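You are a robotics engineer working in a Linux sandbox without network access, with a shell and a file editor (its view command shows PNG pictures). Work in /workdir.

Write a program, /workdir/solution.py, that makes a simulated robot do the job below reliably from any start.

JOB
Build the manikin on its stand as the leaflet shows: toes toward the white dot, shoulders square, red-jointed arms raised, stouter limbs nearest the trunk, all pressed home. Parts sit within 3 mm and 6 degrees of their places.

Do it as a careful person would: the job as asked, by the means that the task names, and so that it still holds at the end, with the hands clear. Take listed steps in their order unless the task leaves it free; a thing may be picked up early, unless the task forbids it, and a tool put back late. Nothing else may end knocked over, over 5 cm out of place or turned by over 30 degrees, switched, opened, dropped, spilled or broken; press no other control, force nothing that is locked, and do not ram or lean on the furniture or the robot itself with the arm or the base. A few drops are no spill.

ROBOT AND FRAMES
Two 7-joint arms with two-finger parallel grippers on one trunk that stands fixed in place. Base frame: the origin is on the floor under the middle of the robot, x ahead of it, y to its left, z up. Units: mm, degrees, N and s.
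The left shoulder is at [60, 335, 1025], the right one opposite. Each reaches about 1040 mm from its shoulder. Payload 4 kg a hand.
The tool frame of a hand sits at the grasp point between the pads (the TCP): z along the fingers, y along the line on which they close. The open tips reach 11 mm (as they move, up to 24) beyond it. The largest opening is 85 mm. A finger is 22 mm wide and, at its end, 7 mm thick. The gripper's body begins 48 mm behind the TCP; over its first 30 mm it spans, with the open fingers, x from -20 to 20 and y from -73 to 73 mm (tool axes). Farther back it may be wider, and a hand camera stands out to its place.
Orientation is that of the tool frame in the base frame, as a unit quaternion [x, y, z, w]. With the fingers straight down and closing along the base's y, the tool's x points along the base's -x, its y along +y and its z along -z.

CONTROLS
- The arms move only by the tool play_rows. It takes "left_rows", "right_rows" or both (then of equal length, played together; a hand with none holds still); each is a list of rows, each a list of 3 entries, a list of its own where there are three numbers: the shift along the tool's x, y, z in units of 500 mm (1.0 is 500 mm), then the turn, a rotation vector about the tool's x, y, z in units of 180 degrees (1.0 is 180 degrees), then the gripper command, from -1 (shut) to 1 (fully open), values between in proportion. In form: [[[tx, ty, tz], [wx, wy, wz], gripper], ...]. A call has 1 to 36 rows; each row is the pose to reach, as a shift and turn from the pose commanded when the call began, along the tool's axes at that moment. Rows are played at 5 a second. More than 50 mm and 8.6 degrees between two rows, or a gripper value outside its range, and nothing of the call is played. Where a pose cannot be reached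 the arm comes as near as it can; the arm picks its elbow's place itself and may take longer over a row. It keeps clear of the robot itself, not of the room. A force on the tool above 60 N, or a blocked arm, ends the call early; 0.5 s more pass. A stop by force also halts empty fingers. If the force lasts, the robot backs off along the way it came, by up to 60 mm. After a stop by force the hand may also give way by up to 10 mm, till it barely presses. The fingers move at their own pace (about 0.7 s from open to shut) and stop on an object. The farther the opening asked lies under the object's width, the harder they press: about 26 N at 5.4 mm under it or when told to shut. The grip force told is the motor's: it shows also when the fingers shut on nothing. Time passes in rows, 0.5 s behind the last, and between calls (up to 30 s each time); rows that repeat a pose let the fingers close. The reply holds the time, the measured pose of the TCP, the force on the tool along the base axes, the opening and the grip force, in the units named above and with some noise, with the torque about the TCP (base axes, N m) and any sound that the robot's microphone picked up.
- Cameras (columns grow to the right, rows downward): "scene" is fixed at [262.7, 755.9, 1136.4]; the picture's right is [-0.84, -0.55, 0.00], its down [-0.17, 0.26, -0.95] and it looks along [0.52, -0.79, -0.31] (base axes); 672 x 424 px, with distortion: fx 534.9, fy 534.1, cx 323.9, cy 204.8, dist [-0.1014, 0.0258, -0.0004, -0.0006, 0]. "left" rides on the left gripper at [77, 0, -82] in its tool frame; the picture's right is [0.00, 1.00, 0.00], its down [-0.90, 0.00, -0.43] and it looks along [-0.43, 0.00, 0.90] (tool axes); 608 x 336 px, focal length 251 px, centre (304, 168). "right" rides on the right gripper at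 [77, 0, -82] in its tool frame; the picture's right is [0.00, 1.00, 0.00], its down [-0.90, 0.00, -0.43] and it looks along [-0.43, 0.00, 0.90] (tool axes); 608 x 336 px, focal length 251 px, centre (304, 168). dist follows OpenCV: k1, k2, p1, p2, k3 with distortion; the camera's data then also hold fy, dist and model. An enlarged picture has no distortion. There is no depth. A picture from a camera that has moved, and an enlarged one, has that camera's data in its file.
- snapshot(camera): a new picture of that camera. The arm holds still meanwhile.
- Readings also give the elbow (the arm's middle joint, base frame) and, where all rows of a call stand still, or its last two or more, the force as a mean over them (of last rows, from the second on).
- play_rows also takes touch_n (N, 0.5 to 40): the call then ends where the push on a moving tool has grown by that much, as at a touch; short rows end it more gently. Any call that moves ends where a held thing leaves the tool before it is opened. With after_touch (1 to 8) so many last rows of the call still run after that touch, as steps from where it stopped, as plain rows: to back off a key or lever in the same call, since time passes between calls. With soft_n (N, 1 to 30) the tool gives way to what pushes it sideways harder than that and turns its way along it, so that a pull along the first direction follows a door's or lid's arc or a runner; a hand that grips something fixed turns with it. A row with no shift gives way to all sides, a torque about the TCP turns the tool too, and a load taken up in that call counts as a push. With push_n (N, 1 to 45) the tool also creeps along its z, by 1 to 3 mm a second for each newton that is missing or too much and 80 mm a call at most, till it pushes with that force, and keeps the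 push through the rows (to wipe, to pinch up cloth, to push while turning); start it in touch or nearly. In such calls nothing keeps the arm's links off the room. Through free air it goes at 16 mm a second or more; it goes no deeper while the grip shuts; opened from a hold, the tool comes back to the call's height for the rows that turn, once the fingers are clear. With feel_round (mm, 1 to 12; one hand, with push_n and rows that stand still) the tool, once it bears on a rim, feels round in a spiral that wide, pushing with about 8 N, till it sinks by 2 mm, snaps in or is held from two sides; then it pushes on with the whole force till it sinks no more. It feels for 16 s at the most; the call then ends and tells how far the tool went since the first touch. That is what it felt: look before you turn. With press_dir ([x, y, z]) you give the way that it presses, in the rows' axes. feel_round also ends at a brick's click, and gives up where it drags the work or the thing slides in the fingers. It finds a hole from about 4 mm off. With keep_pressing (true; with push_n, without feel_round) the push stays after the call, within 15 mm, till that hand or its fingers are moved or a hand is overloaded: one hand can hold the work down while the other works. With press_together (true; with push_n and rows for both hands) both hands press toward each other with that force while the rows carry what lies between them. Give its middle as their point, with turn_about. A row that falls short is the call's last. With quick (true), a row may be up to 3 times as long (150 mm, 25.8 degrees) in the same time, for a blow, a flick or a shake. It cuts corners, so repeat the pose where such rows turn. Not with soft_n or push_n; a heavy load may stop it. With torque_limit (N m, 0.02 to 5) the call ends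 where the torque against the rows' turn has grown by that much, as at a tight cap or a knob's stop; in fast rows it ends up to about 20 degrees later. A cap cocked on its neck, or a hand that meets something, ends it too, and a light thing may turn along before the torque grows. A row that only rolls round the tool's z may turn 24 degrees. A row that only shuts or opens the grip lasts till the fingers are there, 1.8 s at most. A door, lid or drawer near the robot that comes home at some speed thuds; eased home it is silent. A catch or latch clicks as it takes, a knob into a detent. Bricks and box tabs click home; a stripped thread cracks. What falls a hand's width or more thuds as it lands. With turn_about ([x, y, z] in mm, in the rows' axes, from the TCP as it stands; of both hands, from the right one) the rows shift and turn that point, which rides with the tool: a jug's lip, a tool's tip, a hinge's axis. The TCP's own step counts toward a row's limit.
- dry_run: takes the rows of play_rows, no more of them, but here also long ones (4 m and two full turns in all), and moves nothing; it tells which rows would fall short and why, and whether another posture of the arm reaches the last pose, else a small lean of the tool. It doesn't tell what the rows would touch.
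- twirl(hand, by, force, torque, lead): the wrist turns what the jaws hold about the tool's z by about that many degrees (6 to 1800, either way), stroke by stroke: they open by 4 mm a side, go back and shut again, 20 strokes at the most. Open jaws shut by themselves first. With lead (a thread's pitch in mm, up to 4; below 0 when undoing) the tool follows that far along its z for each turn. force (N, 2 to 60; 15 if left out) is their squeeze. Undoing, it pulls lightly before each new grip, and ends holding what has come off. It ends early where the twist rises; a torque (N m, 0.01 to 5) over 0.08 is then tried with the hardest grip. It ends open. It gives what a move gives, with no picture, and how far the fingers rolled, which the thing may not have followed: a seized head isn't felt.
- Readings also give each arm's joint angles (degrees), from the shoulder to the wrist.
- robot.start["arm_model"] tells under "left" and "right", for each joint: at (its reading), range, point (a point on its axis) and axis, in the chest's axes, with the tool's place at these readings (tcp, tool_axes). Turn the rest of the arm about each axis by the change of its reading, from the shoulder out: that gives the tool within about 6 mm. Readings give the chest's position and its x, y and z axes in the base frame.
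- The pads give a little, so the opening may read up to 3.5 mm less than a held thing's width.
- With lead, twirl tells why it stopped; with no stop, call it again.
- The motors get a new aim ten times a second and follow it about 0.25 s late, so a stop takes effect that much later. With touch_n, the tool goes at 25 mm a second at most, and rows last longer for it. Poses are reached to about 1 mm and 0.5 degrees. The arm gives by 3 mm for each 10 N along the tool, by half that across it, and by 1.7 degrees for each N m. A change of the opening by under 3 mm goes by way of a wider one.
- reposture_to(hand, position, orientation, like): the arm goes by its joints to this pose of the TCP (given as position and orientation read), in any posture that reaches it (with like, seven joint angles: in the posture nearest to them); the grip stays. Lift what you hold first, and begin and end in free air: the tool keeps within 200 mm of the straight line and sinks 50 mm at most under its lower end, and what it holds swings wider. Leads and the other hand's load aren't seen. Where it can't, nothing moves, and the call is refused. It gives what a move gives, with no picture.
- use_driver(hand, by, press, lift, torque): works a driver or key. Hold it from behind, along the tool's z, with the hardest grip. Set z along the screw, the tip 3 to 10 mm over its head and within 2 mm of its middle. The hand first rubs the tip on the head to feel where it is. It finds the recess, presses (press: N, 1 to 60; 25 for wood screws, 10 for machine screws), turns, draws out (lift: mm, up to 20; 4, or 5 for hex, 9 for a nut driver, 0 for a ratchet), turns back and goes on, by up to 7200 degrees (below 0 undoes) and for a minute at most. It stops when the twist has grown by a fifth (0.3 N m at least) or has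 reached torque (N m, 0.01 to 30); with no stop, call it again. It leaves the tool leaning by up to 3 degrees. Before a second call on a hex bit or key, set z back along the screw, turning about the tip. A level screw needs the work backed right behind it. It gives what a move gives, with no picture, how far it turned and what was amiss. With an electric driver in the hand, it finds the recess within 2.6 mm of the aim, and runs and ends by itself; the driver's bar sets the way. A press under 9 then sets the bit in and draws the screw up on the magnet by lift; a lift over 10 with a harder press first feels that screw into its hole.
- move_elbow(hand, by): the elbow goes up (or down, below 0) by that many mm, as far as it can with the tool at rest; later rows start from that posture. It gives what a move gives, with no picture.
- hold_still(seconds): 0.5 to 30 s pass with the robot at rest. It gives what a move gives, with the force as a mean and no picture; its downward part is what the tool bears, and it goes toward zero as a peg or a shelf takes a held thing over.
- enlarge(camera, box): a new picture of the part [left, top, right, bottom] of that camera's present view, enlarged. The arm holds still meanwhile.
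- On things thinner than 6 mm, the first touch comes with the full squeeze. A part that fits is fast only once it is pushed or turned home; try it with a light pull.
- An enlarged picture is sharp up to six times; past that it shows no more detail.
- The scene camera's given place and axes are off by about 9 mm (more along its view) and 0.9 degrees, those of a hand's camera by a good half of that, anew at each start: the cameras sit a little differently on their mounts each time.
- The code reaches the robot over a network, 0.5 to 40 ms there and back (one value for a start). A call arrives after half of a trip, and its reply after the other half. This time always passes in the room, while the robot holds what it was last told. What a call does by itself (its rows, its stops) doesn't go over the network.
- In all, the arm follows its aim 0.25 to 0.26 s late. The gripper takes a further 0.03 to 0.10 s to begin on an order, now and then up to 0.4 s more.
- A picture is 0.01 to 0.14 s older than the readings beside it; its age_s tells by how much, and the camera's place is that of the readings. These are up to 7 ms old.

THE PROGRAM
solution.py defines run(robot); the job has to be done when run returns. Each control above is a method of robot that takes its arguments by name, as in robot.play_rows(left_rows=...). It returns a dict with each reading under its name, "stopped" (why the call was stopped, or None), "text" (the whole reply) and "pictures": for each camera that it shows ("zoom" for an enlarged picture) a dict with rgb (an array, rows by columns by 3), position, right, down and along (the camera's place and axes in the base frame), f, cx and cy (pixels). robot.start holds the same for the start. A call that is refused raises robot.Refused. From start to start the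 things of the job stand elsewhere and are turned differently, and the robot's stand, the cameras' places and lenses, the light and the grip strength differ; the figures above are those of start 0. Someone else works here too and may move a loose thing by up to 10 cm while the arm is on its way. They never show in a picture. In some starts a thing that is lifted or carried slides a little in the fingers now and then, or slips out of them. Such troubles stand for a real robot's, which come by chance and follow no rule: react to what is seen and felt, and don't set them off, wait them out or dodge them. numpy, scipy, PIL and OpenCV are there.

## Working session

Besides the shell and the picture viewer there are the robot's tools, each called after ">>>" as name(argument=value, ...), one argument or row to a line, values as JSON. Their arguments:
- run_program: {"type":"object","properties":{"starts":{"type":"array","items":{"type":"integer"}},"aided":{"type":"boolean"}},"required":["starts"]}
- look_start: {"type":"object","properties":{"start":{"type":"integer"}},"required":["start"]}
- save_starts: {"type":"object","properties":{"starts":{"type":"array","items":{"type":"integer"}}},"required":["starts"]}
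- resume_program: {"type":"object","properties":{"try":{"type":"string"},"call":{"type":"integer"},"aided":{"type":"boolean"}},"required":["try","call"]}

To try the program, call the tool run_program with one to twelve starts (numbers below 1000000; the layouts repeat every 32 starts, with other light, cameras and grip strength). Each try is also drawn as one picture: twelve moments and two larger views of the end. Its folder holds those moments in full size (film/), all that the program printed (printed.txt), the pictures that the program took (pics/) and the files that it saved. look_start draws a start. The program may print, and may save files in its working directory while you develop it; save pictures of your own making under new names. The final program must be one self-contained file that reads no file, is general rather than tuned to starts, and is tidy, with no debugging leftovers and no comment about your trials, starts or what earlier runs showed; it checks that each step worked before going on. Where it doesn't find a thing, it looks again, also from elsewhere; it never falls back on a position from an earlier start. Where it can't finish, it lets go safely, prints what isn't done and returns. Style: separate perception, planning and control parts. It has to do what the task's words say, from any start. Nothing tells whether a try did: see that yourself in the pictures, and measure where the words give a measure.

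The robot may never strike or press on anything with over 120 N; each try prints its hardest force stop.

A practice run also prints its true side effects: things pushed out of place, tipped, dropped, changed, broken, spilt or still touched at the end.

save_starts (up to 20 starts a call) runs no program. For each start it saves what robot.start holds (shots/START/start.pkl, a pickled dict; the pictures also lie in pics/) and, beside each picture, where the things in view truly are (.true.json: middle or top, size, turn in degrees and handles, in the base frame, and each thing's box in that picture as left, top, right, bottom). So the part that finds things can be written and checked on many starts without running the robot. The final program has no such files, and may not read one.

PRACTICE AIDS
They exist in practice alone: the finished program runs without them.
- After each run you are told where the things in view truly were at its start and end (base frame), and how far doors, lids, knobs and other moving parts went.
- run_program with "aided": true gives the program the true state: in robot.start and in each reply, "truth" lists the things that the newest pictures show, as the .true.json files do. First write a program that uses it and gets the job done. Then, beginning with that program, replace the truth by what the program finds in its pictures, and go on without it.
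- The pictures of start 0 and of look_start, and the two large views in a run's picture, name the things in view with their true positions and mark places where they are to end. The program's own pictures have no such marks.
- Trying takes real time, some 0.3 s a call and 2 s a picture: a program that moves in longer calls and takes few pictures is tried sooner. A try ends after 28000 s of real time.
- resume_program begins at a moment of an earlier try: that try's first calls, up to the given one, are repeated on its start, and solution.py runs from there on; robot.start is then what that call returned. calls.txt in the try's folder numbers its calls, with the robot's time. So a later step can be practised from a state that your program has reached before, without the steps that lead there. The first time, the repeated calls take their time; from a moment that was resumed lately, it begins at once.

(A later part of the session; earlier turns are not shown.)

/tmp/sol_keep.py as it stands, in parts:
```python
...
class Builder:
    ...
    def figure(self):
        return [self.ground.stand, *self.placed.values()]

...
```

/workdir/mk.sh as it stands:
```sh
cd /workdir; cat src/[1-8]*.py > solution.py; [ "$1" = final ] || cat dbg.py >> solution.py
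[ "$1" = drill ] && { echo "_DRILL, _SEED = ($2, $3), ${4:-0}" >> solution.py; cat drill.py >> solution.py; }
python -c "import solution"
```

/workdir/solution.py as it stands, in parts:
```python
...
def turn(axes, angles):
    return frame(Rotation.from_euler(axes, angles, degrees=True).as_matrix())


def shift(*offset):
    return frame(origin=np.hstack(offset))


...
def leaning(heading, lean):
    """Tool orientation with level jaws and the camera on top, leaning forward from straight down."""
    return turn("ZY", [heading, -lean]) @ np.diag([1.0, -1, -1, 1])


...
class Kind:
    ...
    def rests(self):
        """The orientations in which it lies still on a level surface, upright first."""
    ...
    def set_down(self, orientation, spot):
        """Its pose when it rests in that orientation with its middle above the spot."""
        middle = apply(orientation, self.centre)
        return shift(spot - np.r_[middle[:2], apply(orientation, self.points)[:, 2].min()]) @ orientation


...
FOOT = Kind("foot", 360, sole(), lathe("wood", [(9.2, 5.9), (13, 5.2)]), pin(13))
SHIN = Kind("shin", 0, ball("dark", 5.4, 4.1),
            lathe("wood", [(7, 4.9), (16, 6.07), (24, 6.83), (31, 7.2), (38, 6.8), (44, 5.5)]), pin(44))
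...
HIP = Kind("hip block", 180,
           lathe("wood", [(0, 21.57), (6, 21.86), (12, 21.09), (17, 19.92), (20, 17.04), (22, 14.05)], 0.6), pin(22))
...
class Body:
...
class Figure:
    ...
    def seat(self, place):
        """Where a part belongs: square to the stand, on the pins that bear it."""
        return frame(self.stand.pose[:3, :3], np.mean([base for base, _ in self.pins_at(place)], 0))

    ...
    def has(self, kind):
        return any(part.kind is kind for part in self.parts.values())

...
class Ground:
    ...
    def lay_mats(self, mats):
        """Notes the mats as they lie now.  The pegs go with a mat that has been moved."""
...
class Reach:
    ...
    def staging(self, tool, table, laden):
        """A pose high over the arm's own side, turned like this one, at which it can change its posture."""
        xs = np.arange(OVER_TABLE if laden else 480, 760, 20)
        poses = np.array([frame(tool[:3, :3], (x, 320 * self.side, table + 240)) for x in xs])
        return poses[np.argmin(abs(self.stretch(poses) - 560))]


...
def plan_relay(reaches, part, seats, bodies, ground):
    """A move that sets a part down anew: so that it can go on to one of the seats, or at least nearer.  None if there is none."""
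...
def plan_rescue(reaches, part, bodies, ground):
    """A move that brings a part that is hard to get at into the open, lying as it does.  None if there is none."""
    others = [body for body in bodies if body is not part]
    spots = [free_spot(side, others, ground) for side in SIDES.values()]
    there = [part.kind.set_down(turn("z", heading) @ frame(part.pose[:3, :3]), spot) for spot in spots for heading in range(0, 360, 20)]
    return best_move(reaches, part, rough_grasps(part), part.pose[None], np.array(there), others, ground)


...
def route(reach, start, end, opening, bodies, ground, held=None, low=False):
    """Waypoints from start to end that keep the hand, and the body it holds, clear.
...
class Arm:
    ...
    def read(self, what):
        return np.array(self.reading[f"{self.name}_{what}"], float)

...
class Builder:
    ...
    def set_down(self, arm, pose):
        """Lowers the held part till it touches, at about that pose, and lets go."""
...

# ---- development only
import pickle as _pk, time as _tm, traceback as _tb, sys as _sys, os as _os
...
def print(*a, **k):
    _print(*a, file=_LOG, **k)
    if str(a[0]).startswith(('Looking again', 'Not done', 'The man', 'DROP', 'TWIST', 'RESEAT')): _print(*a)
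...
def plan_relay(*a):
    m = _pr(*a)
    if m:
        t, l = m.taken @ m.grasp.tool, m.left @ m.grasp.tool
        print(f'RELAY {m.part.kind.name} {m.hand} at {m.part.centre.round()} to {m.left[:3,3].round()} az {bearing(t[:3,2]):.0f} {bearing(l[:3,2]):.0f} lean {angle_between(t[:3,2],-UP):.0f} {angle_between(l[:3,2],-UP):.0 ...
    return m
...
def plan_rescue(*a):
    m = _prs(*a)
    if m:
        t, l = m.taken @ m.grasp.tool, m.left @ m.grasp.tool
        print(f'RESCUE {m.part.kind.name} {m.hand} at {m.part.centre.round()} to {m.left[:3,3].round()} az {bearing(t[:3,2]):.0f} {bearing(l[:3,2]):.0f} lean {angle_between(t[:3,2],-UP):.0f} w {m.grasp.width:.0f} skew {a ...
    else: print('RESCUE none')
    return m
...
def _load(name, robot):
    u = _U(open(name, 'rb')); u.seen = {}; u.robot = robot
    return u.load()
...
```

>>> run_program(
  starts=[717152,787976],
)

```text
start 717152: the program ran to its end; ended at 1044 s after 917 calls; force stops 0; side effects: none; picture: runs/057_start717152/film.png
truly, at the start (base frame, mm): manikin stand middle [765.0, -31.0, 753.0], turned -111.0 degrees; manikin hip block middle [745.0, 263.0, 764.0], turned -82.0 degrees; manikin foot middle [665.0, 202.0, 759.0], turned -82.0 degrees; manikin shin middle [757.0, 174.0, 775.0], turned -82.0 degrees; manikin thigh middle [733.0, 353.0, 779.0], turned -82.0 degrees; manikin foot middle [692.0, -207.0, 759.0], turned -95.0 degrees; manikin shin middle [778.0, -224.0, 775.0], turned -95.0 degrees; manikin thigh middle [762.0, -404.0, 779.0], turned -95.0 degrees; manikin waist ball middle [659.0, 302.0, 760.0], turned -82.0 degrees; manikin chest middle [770.0, -314.0, 772.0], turned -95.0 degrees; manikin head middle [686.0, -357.0, 767.0],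 turned -95.0 degrees; manikin upper arm middle [679.0, 154.0, 771.0], turned -82.0 degrees; manikin forearm middle [652.0, 352.0, 768.0], turned -82.0 degrees; manikin hand middle [665.0, 253.0, 762.0], turned -82.0 degrees; manikin upper arm middle [691.0, -307.0, 771.0], turned -95.0 degrees; manikin forearm middle [682.0, -407.0, 768.0], turned -95.0 degrees
truly, at the end (base frame, mm): manikin stand middle [765.0, -31.0, 753.0], turned -110.0 degrees; manikin hip block middle [770.0, -33.0, 876.0], turned -110.0 degrees; manikin foot middle [768.0, -18.0, 769.0], turned -111.0 degrees; manikin shin middle [775.0, -21.0, 797.0], turned -104.0 degrees; manikin thigh middle [775.0, -21.0, 846.0], turned -128.0 degrees; manikin foot middle [759.0, -42.0, 769.0], turned -113.0 degrees; manikin shin middle [766.0, -44.0, 797.0], turned -66.0 degrees; manikin thigh middle [766.0, -44.0, 846.0], turned -26.0 degrees; manikin waist ball middle [770.0, -33.0, 894.0], turned -111.0 degrees; manikin chest middle [770.0, -33.0, 921.0], turned -111.0 degrees; manikin head middle [770.0, -32.0, 955.0], turned -77.0 degrees; manikin upper arm middle [723.0, 100.0, 762.0], turned -83.0 degrees; manikin forearm middle [652.0, 352.0, 768.0], turned -82.0 degrees; manikin hand middle [665.0, 253.0, 762.0], turned -82.0 degrees; manikin upper arm middle [690.0, -306.0, 771.0], turned -95.0 degrees; manikin forearm middle [681.0, -406.0, 768.0], turned -95.0 degrees
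DROP-drill foot 1 {}
DROP-drill foot 2 {}
DROP-drill shin 1 {'cannot': 2, 'off': True}
DROP-drill shin 2 {'fail': 1}
Looking again: a drill.
DROP-drill thigh 1 {'fail': 2}
Looking again: a drill.
Looking again: a drill.
Looking again: the thigh was put down to be taken anew.
DROP-drill thigh 2 {}
DROP-drill thigh 3 {'off': True}
DROP-drill hip block 1 {'cannot': 2}
DROP-drill waist ball 1 {'fail': 2}
Looking again: a drill.
Looking again: a drill.
Looking again: the waist ball was put down to be taken anew.
DROP-drill waist ball 2 {}
DROP-drill chest 1 {'cannot': 2}
DROP-drill head 1 {'off': True}
DROP-drill upper arm 1 {'fatal': True}
Not done: one upper arm is not mounted; one upper arm is not mounted; one forearm is not mounted; one forearm is not mounted; one hand is not mounted; one hand is not mounted.

start 787976: the program ran to its end; ended at 990 s after 901 calls; force stops 0; side effects: none; picture: runs/057_start787976/film.png
truly, at the start (base frame, mm): manikin stand middle [743.0, -2.0, 753.0], turned -89.0 degrees; manikin hip block middle [740.0, 281.0, 764.0], turned -78.0 degrees; manikin foot middle [665.0, 214.0, 759.0], turned -78.0 degrees; manikin shin middle [759.0, 193.0, 775.0], turned -78.0 degrees; manikin thigh middle [722.0, 369.0, 779.0], turned -78.0 degrees; manikin foot middle [660.0, -211.0, 759.0], turned -92.0 degrees; manikin shin middle [747.0, -224.0, 775.0], turned -92.0 degrees; manikin thigh middle [742.0, -404.0, 779.0], turned -92.0 degrees; manikin waist ball middle [652.0, 314.0, 760.0], turned -78.0 degrees; manikin chest middle [744.0, -314.0, 772.0], turned -92.0 degrees; manikin head middle [663.0, -361.0, 767.0], turned -92.0 degrees; manikin upper arm middle [683.0, 167.0, 771.0], turned -78.0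 degrees; manikin forearm middle [641.0, 363.0, 768.0], turned -78.0 degrees; manikin hand middle [662.0, 265.0, 762.0], turned -78.0 degrees; manikin upper arm middle [664.0, -311.0, 771.0], turned -92.0 degrees; manikin forearm middle [661.0, -411.0, 768.0], turned -92.0 degrees
truly, at the end (base frame, mm): manikin stand middle [743.0, -2.0, 753.0], turned -89.0 degrees; manikin hip block middle [749.0, -2.0, 876.0], turned -89.0 degrees; manikin foot middle [741.0, 11.0, 769.0], turned -90.0 degrees; manikin shin middle [749.0, 11.0, 797.0], turned -131.0 degrees; manikin thigh middle [749.0, 11.0, 846.0], turned -107.0 degrees; manikin foot middle [742.0, -14.0, 769.0], turned -89.0 degrees; manikin shin middle [749.0, -14.0, 797.0], turned -81.0 degrees; manikin thigh middle [749.0, -14.0, 846.0], turned 4.0 degrees; manikin waist ball middle [749.0, -2.0, 894.0], turned -167.0 degrees; manikin chest middle [749.0, -2.0, 921.0], turned -90.0 degrees; manikin head middle [749.0, -2.0, 955.0], turned -51.0 degrees; manikin upper arm middle [660.0, 99.0, 762.0], turned -78.0 degrees; manikin forearm middle [641.0, 362.0, 768.0], turned -78.0 degrees; manikin hand middle [662.0, 265.0, 762.0], turned -78.0 degrees; manikin upper arm middle [664.0, -311.0, 771.0], turned -92.0 degrees; manikin forearm middle [661.0, -411.0, 768.0], turned -92.0 degrees
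DROP-drill foot 1 {}
DROP-drill foot 2 {}
DROP-drill shin 1 {'cannot': 2, 'off': True}
DROP-drill shin 2 {'fail': 1}
Looking again: a drill.
DROP-drill thigh 1 {'fail': 2}
Looking again: a drill.
Looking again: a drill.
Looking again: the thigh was put down to be taken anew.
DROP-drill thigh 2 {}
DROP-drill thigh 3 {'off': True}
DROP-drill hip block 1 {'cannot': 2}
DROP-drill waist ball 1 {'fail': 2}
Looking again: a drill.
Looking again: a drill.
Looking again: the waist ball was put down to be taken anew.
DROP-drill waist ball 2 {}
DROP-drill chest 1 {'cannot': 2}
DROP-drill head 1 {'off': True}
DROP-drill upper arm 1 {'fatal': True}
Not done: one upper arm is not mounted; one upper arm is not mounted; one forearm is not mounted; one forearm is not mounted; one hand is not mounted; one hand is not mounted.
```

```bash
cd /workdir; tail -2 runs/057_start717152/log.txt; tail -2 runs/057_start787976/log.txt; cat > cov.py <<'EOF'
import glob, ast, sys
src = open('runs/057_start717152/solution.py').read(); lines = src.split('\n')
end = lines.index('# ---- development only')
hit = set()
for f in glob.glob('runs/057*/cov.txt'): hit |= set(map(int, open(f).read().split()))
tree = ast.parse(src)
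for fn in ast.walk(tree):
    if isinstance(fn, ast.FunctionDef) and fn.lineno < end:
        miss = sorted({n.lineno for n in ast.walk(fn) if isinstance(n, ast.stmt) and n is not fn and n.lineno not in hit and not (isinstance(n, ast.Expr) and isinstance(n.value, ast.Constant))})
        allst = {n.lineno for n in ast.walk(fn) if isinstance(n, ast.stmt) and n is not fn}
        if miss and not (allst & hit): print('--', fn.name, 'never')
        elif miss:
            print('--', fn.name)
            for m in miss: print('     ', m, lines[m - 1].strip()[:130])
EOF
python cov.py
```

```text
Not done: one upper arm is not mounted; one upper arm is not mounted; one forearm is not mounted; one forearm is not mounted; one hand is not mounted; one hand is not mounted.
REAL 2140 CPU 351
Not done: one upper arm is not mounted; one upper arm is not mounted; one forearm is not mounted; one forearm is not mounted; one hand is not mounted; one hand is not mounted.
REAL 1998 CPU 279
-- lathe never
-- ball never
-- pin never
-- sole never
-- rough_grasps never
-- plan_move
      1041 return best_move(reaches, part, grasps(part.kind, False), here, there, others, ground, usual.cost if usual else 30) or usual
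-- plan_step
      1050 continue
-- plan_turn never
-- plan_relay never
-- plan_rescue never
-- route
      1166 return ways[int(np.argmin(tried))]
-- has never
-- lay_mats
      330 for peg in self.pegs:
      331 if (peg.centre[1] > 0) == (old.centre[1] > 0):
      332 peg.pose = change @ peg.pose
-- call
      1269 raise Setback(f"the {self.name} arm refused: {refusal}")
-- note
      1277 lost, self.held = self.held, None
      1278 raise Setback(f"the {lost.kind.name} slipped out of the fingers")
-- go
      1331 raise Setback(f"the {self.name} arm was {stopped}")
      1335 raise Setback(f"the {self.name} arm does not reach its pose")
-- pull_to never
-- grip
      1374 self.set_fingers(grasp.width + OPEN_TO_PICK)
      1375 raise Setback(f"the fingers missed the {kind.name}")
-- zoom
      1421 return None
-- press
      1454 break
      1463 raise Setback(f"the {arm.held.kind.name} meets no pin")
-- find_pin
      1485 return False
-- travel
      1544 raise Setback(f"the {arm.name} arm finds no posture for its way")
-- set_up
      1589 arm.go(pose)
      1592 raise Setback("the stand and the fingers were not seen from all round")
      1596 for arm in self.arms.values():
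      1597 arm.mount = Mount()
      1598 raise Setback("the views of the stand disagree")
-- find_figure
      1613 guesses.append(pose)
-- scan
      1644 continue
-- see_part
      1708 raise Setback(f"the {kind.name} is not where it was")
-- see_bearers
      1719 elif found.length > 30:
      1720 raise Setback("the figure is not where it was")
-- see_held
      1741 found = bettered(found, [(about @ turn("y", swing) @ inverse(about) @ load.pose, wide) for swing in (20, -20, 40, -40)])
      1743 found = bettered(found, [(load.pose @ turn("z", roll), wide) for roll in (-35, 35, -70, 70)])
      1745 raise Setback(f"the {load.kind.name} is not seen in the fingers")
-- aim
      1758 raise Setback("the figure is not to be seen")
-- examine
      1774 self.unpressed.add(place)
      1777 del figure.parts[place]
-- check_foot
      1784 raise Setback("a foot is not as it was under its leg")
-- mount
      1850 spin = frame((inverse(figure.seat(place)) @ levelled(arm.load.pose))[:3, :3])
      1852 raise Setback(f"the {kind.name} has slid too far in the fingers")
      1857 arm.go(lift @ at_seat(), step=5)
      1858 raise Setback(f"the {kind.name} does not find its pin")
-- leave
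      1871 raise Setback(f"the {kind.name} is not seen at its place")
-- reseat never
-- add_part
      1940 raise Missing(f"no {kind.name} is to be seen")
      1946 raise Setback(f"no {kind.name} can be taken")
      1951 self.set_down(arm, move.left)
      1952 raise Setback(f"the {kind.name} was laid out for a better grasp")
-- take_stock
      1973 raise Setback("the stand is not to be seen")
-- build
      1986 return
      1994 return
-- finish
      2005 print("Not done: the stand was not found.")
      2006 return
      2016 faults.append(str(setback))
```

```bash
cd /workdir; for s in 717152 787976; do echo == $s; grep -n "DROP-drill\|Looking\|reposture\|   ->\|above\|DEV foot\|RESEAT" runs/057_start$s/log.txt | cut -c1-150 | head -90; done
```

```text
== 717152
1:  reposture left [ -1.  18. -38.  84.  11.  82. 144.] [ -45.   44.  -61.  143.  152.   48. -128.]
2:   -> True
3:  reposture right [-18.  31. -52.  86.  25.  75. 143.] [ -45.   44.  -61.  143.  152.   48. -128.]
4:   -> True
32:DROP-drill foot 1 {}
37:  above [ 0.39  0.14 10.1 ]
43:  DEV foot (12.5, 0) -2.2 False
49:DROP-drill foot 2 {}
54:  above [-0.28  0.04  8.89]
61:  DEV foot (-12.5, 0) 0.1 False
67:DROP-drill shin 1 {'cannot': 2, 'off': True}
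68:  reposture left [-36.  42. -54.  95.  76.  23. -50.] [  2.  66. -44.  78. 103.  23. -70.]
69:   -> False
74:  above [0.48 0.   9.43]
82:  DEV foot (-12.5, 0) 0.7 False
88:DROP-drill shin 2 {'fail': 1}
93:Looking again: a drill.
96:  DEV foot (12.5, 0) -2.0 False
98:  DEV foot (-12.5, 0) 0.2 False
111:  above [0.03 0.06 9.92]
118:  DEV foot (12.5, 0) -1.7 False
124:DROP-drill thigh 1 {'fail': 2}
129:Looking again: a drill.
132:  DEV foot (12.5, 0) -2.6 False
134:  DEV foot (-12.5, 0) -0.1 False
153:Looking again: a drill.
156:  DEV foot (12.5, 0) -2.6 False
158:  DEV foot (-12.5, 0) -0.1 False
173:Looking again: the thigh was put down to be taken anew.
176:  DEV foot (12.5, 0) -2.7 False
178:  DEV foot (-12.5, 0) -0.5 False
197:DROP-drill thigh 2 {}
202:  above [-0.09 -0.4   9.19]
210:  DEV foot (-12.5, 0) 0.0 False
216:DROP-drill thigh 3 {'off': True}
221:  above [ 0.19 -0.6   9.94]
234:  DEV foot (12.5, 0) -2.5 False
240:DROP-drill hip block 1 {'cannot': 2}
241:  reposture left [-20.  36. -39.  96.  82.  30. -78.] [  7.  59. -47.  76.  93.  36. -73.]
242:   -> True
247:  above [-0.11 -0.31 16.33]
261:DROP-drill waist ball 1 {'fail': 2}
266:Looking again: a drill.
269:  DEV foot (12.5, 0) -2.6 False
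271:  DEV foot (-12.5, 0) -0.3 False
293:Looking again: a drill.
296:  DEV foot (12.5, 0) -2.4 False
298:  DEV foot (-12.5, 0) 0.0 False
317:Looking again: the waist ball was put down to be taken anew.
320:  DEV foot (12.5, 0) -2.3 False
322:  DEV foot (-12.5, 0) 0.1 False
345:DROP-drill waist ball 2 {}
350:  above [-0.24 -0.26  9.41]
361:DROP-drill chest 1 {'cannot': 2}
362:  reposture right [ 18.  31.  21.  98. -29.   9.  18.] [ 19.  61. -45.  59.  87.  71. -94.]
363:   -> True
368:  above [ 0.02 -0.29  9.99]
380:DROP-drill head 1 {'off': True}
387:  above [-0.33 -0.18 10.4 ]
397:  above [0.17 0.12 8.9 ]
415:DROP-drill upper arm 1 {'fatal': True}
== 787976
1:  reposture left [ -0.  18. -37.  81.  11.  84. 144.] [ -45.   44.  -61.  143.  152.   48. -128.]
2:   -> True
3:  reposture right [-15.  12. -42.  89.   8.  83. 153.] [ -45.   44.  -61.  143.  152.   48. -128.]
4:   -> True
31:DROP-drill foot 1 {}
36:  above [ 0.09 -0.4   9.76]
41:  DEV foot (-12.5, 0) -0.2 False
47:DROP-drill foot 2 {}
52:  above [-0.32  0.15  9.31]
57:  DEV foot (12.5, 0) 0.1 False
63:DROP-drill shin 1 {'cannot': 2, 'off': True}
64:  reposture right [-42.  53. -73.  95.  88.  39. -53.] [  2.  63. -45.  88. 116.  34. -93.]
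65:   -> False
70:  above [-0.22  0.79  9.14]
85:  DEV foot (12.5, 0) -0.2 False
91:DROP-drill shin 2 {'fail': 1}
96:Looking again: a drill.
99:  DEV foot (12.5, 0) -0.0 False
101:  DEV foot (-12.5, 0) -0.8 False
113:  above [-0.38  0.12  9.34]
121:  DEV foot (-12.5, 0) -0.7 False
127:DROP-drill thigh 1 {'fail': 2}
134:Looking again: a drill.
137:  DEV foot (12.5, 0) 0.5 False
139:  DEV foot (-12.5, 0) 0.0 False
155:Looking again: a drill.
158:  DEV foot (12.5, 0) 0.2 False
160:  DEV foot (-12.5, 0) -0.2 False
174:Looking again: the thigh was put down to be taken anew.
177:  DEV foot (12.5, 0) 0.2 False
179:  DEV foot (-12.5, 0) -0.1 False
197:DROP-drill thigh 2 {}
202:  above [-0.07  0.12  9.05]
209:  DEV foot (-12.5, 0) -0.3 False
215:DROP-drill thigh 3 {'off': True}
220:  above [ 0.31 -0.07  9.36]
227:  above [-0.69  0.33  9.86]
236:  above [0.01 0.73 9.76]
243:  above [ 0.61 -0.37 10.76]
250:  DEV foot (12.5, 0) 0.0 False
256:DROP-drill hip block 1 {'cannot': 2}
257:  reposture left [ 40.  39.  54.  96. -61.  21.  34.] [ 13.  59. -47.  76.  97.  55. -95.]
258:   -> True
263:  above [ 0.22 -0.44 16.33]
280:DROP-drill waist ball 1 {'fail': 2}
287:Looking again: a drill.
290:  DEV foot (12.5, 0) -0.1 False
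292:  DEV foot (-12.5, 0) -0.5 False
312:Looking again: a drill.
315:  DEV foot (12.5, 0) -0.0 False
317:  DEV foot (-12.5, 0) -0.5 False
335:Looking again: the waist ball was put down to be taken anew.
338:  DEV foot (12.5, 0) 0.3 False
340:  DEV foot (-12.5, 0) -0.3 False
364:DROP-drill waist ball 2 {}
369:  above [-0.41 -0.05  9.75]
381:DROP-drill chest 1 {'cannot': 2}
382:  reposture right [ 11.  30.  14.  98. -28.   9.  22.] [ 12.  56. -49.  75.  92.  55. -88.]
383:   -> True
390:  above [ 0.02 -0.01 10.09]
401:DROP-drill head 1 {'off': True}
406:  above [ 0.13 -0.43  9.77]
424:DROP-drill upper arm 1 {'fatal': True}
```

```bash
cd /workdir; grep -n "reposture" runs/057_start*/calls.txt | cut -c1-300; sed -n 63,72p runs/057_start717152/log.txt | cut -c1-200; cat > t42.py <<'EOF'
import os, sys, time
os.makedirs('off', exist_ok=True); os.chdir('off'); sys.path.insert(0, '/workdir')
import solution as S, numpy as np, glob
from solution import *
print = S._print
b, _ = S._load(sorted(glob.glob('/workdir/runs/057_start717152/state*.pkl'))[2], None)
w = b.work; t = time.time()
shin = next(x for x in w.loose if x.kind is SHIN)
shin.pose = SHIN.set_down(turn('z', 20) @ SHIN.rests[1], np.array([690, 90, w.ground.table]))
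m = plan_rescue(w.reaches, shin, w.bodies, w.ground); print('rescue', m and m.cost, round(time.time() - t))
m = plan_relay(w.reaches, shin, [w.figure.seat((12.5, 13))], w.bodies, w.ground); print('relay', m and m.cost, round(time.time() - t))
w.ground.lay_mats([Body(mat.kind, shift(20, 10, 0) @ mat.pose) for mat in w.ground.mats]); print('mats ok', w.figure.has(HIP), w.figure.has(FOOT))
arm = w.arms['left']
for laden in (None, Body(SHIN, np.eye(4))): print(arm.reach.staging(shift(700, 200, 800) @ leaning(0, 45), 740, laden)[:3, 3])
print(len(route(arm.reach, shift(700, 200, 800) @ leaning(0, 45), w.figure.stand.pose @ shift(0, 0, -10) @ leaning(90, 45), 20, w.bodies, w.ground)))
EOF
sh mk.sh; OMP_NUM_THREADS=1 timeout 150 python t42.py; sh mk.sh final; md5sum solution.py
```

```text
runs/057_start717152/calls.txt:1:1 14.8 s reposture_to
runs/057_start717152/calls.txt:2:2 29.6 s reposture_to
runs/057_start717152/calls.txt:548:548 624.6 s reposture_to
runs/057_start717152/calls.txt:826:826 925.4 s reposture_to
runs/057_start787976/calls.txt:1:1 14.8 s reposture_to
runs/057_start787976/calls.txt:2:2 30.1 s reposture_to
runs/057_start787976/calls.txt:561:561 612.5 s reposture_to
runs/057_start787976/calls.txt:822:822 888.8 s reposture_to
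PLAN shin left at [755. 174. 771.] az -10 -31 lean 45 45 w 14.4 cost 0.2 0.2
  fit16 see_part shin [ 1.24 -0.18  0.04  0.    0.   -0.  ] 0.98 [(169, 98)] at [756.5  173.72 749.05] tilt 0.0
  fit17 see_part shin [ 0.43  0.24  0.06 -0.    0.   -0.  ] 0.98 [(162, 98)] at [756.93 173.96 749.1 ] tilt 0.0
  fingers left 0 13.7 40.9 [0.1  0.13 0.49] [ -13.   63.  -45.   98.  130.   37. -107.] 198.4
DROP-drill shin 1 {'cannot': 2, 'off': True}
  reposture left [-36.  42. -54.  95.  76.  23. -50.] [  2.  66. -44.  78. 103.  23. -70.]
   -> False
  fit18 see_bearers foot [-0.27  0.58  0.02  0.    0.   -0.  ] 0.95 [(93, 94)] at [775.   -21.34 757.97] tilt 0.0
  fit19 see_bearers foot [ 0.09 -0.33  0.   -0.   -0.    0.  ] 0.98 [(66, 98)] at [775.09 -21.66 757.95] tilt 0.0
  fit20 register foot [-0.26 -0.19  0.47  0.    0.   -0.  ] 0.95 [(80, 95)] at [774.83 -21.85 758.42] tilt 0.0
rescue 2.313772750092735 1
relay 5.453322843766428 7
mats ok False True
[740. 320. 980.]
[740. 320. 980.]
2
a226b09e7b5bb3b4ba7a4ecebe5be52b  solution.py
```

```bash
cd /workdir; rm -rf src_v58; cp -r src src_v58; grep -c "development only" solution.py; md5sum solution.py; rm -rf runs/057*/pics runs/03[0-5]*/pics
```

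```text
0
a226b09e7b5bb3b4ba7a4ecebe5be52b  solution.py
```

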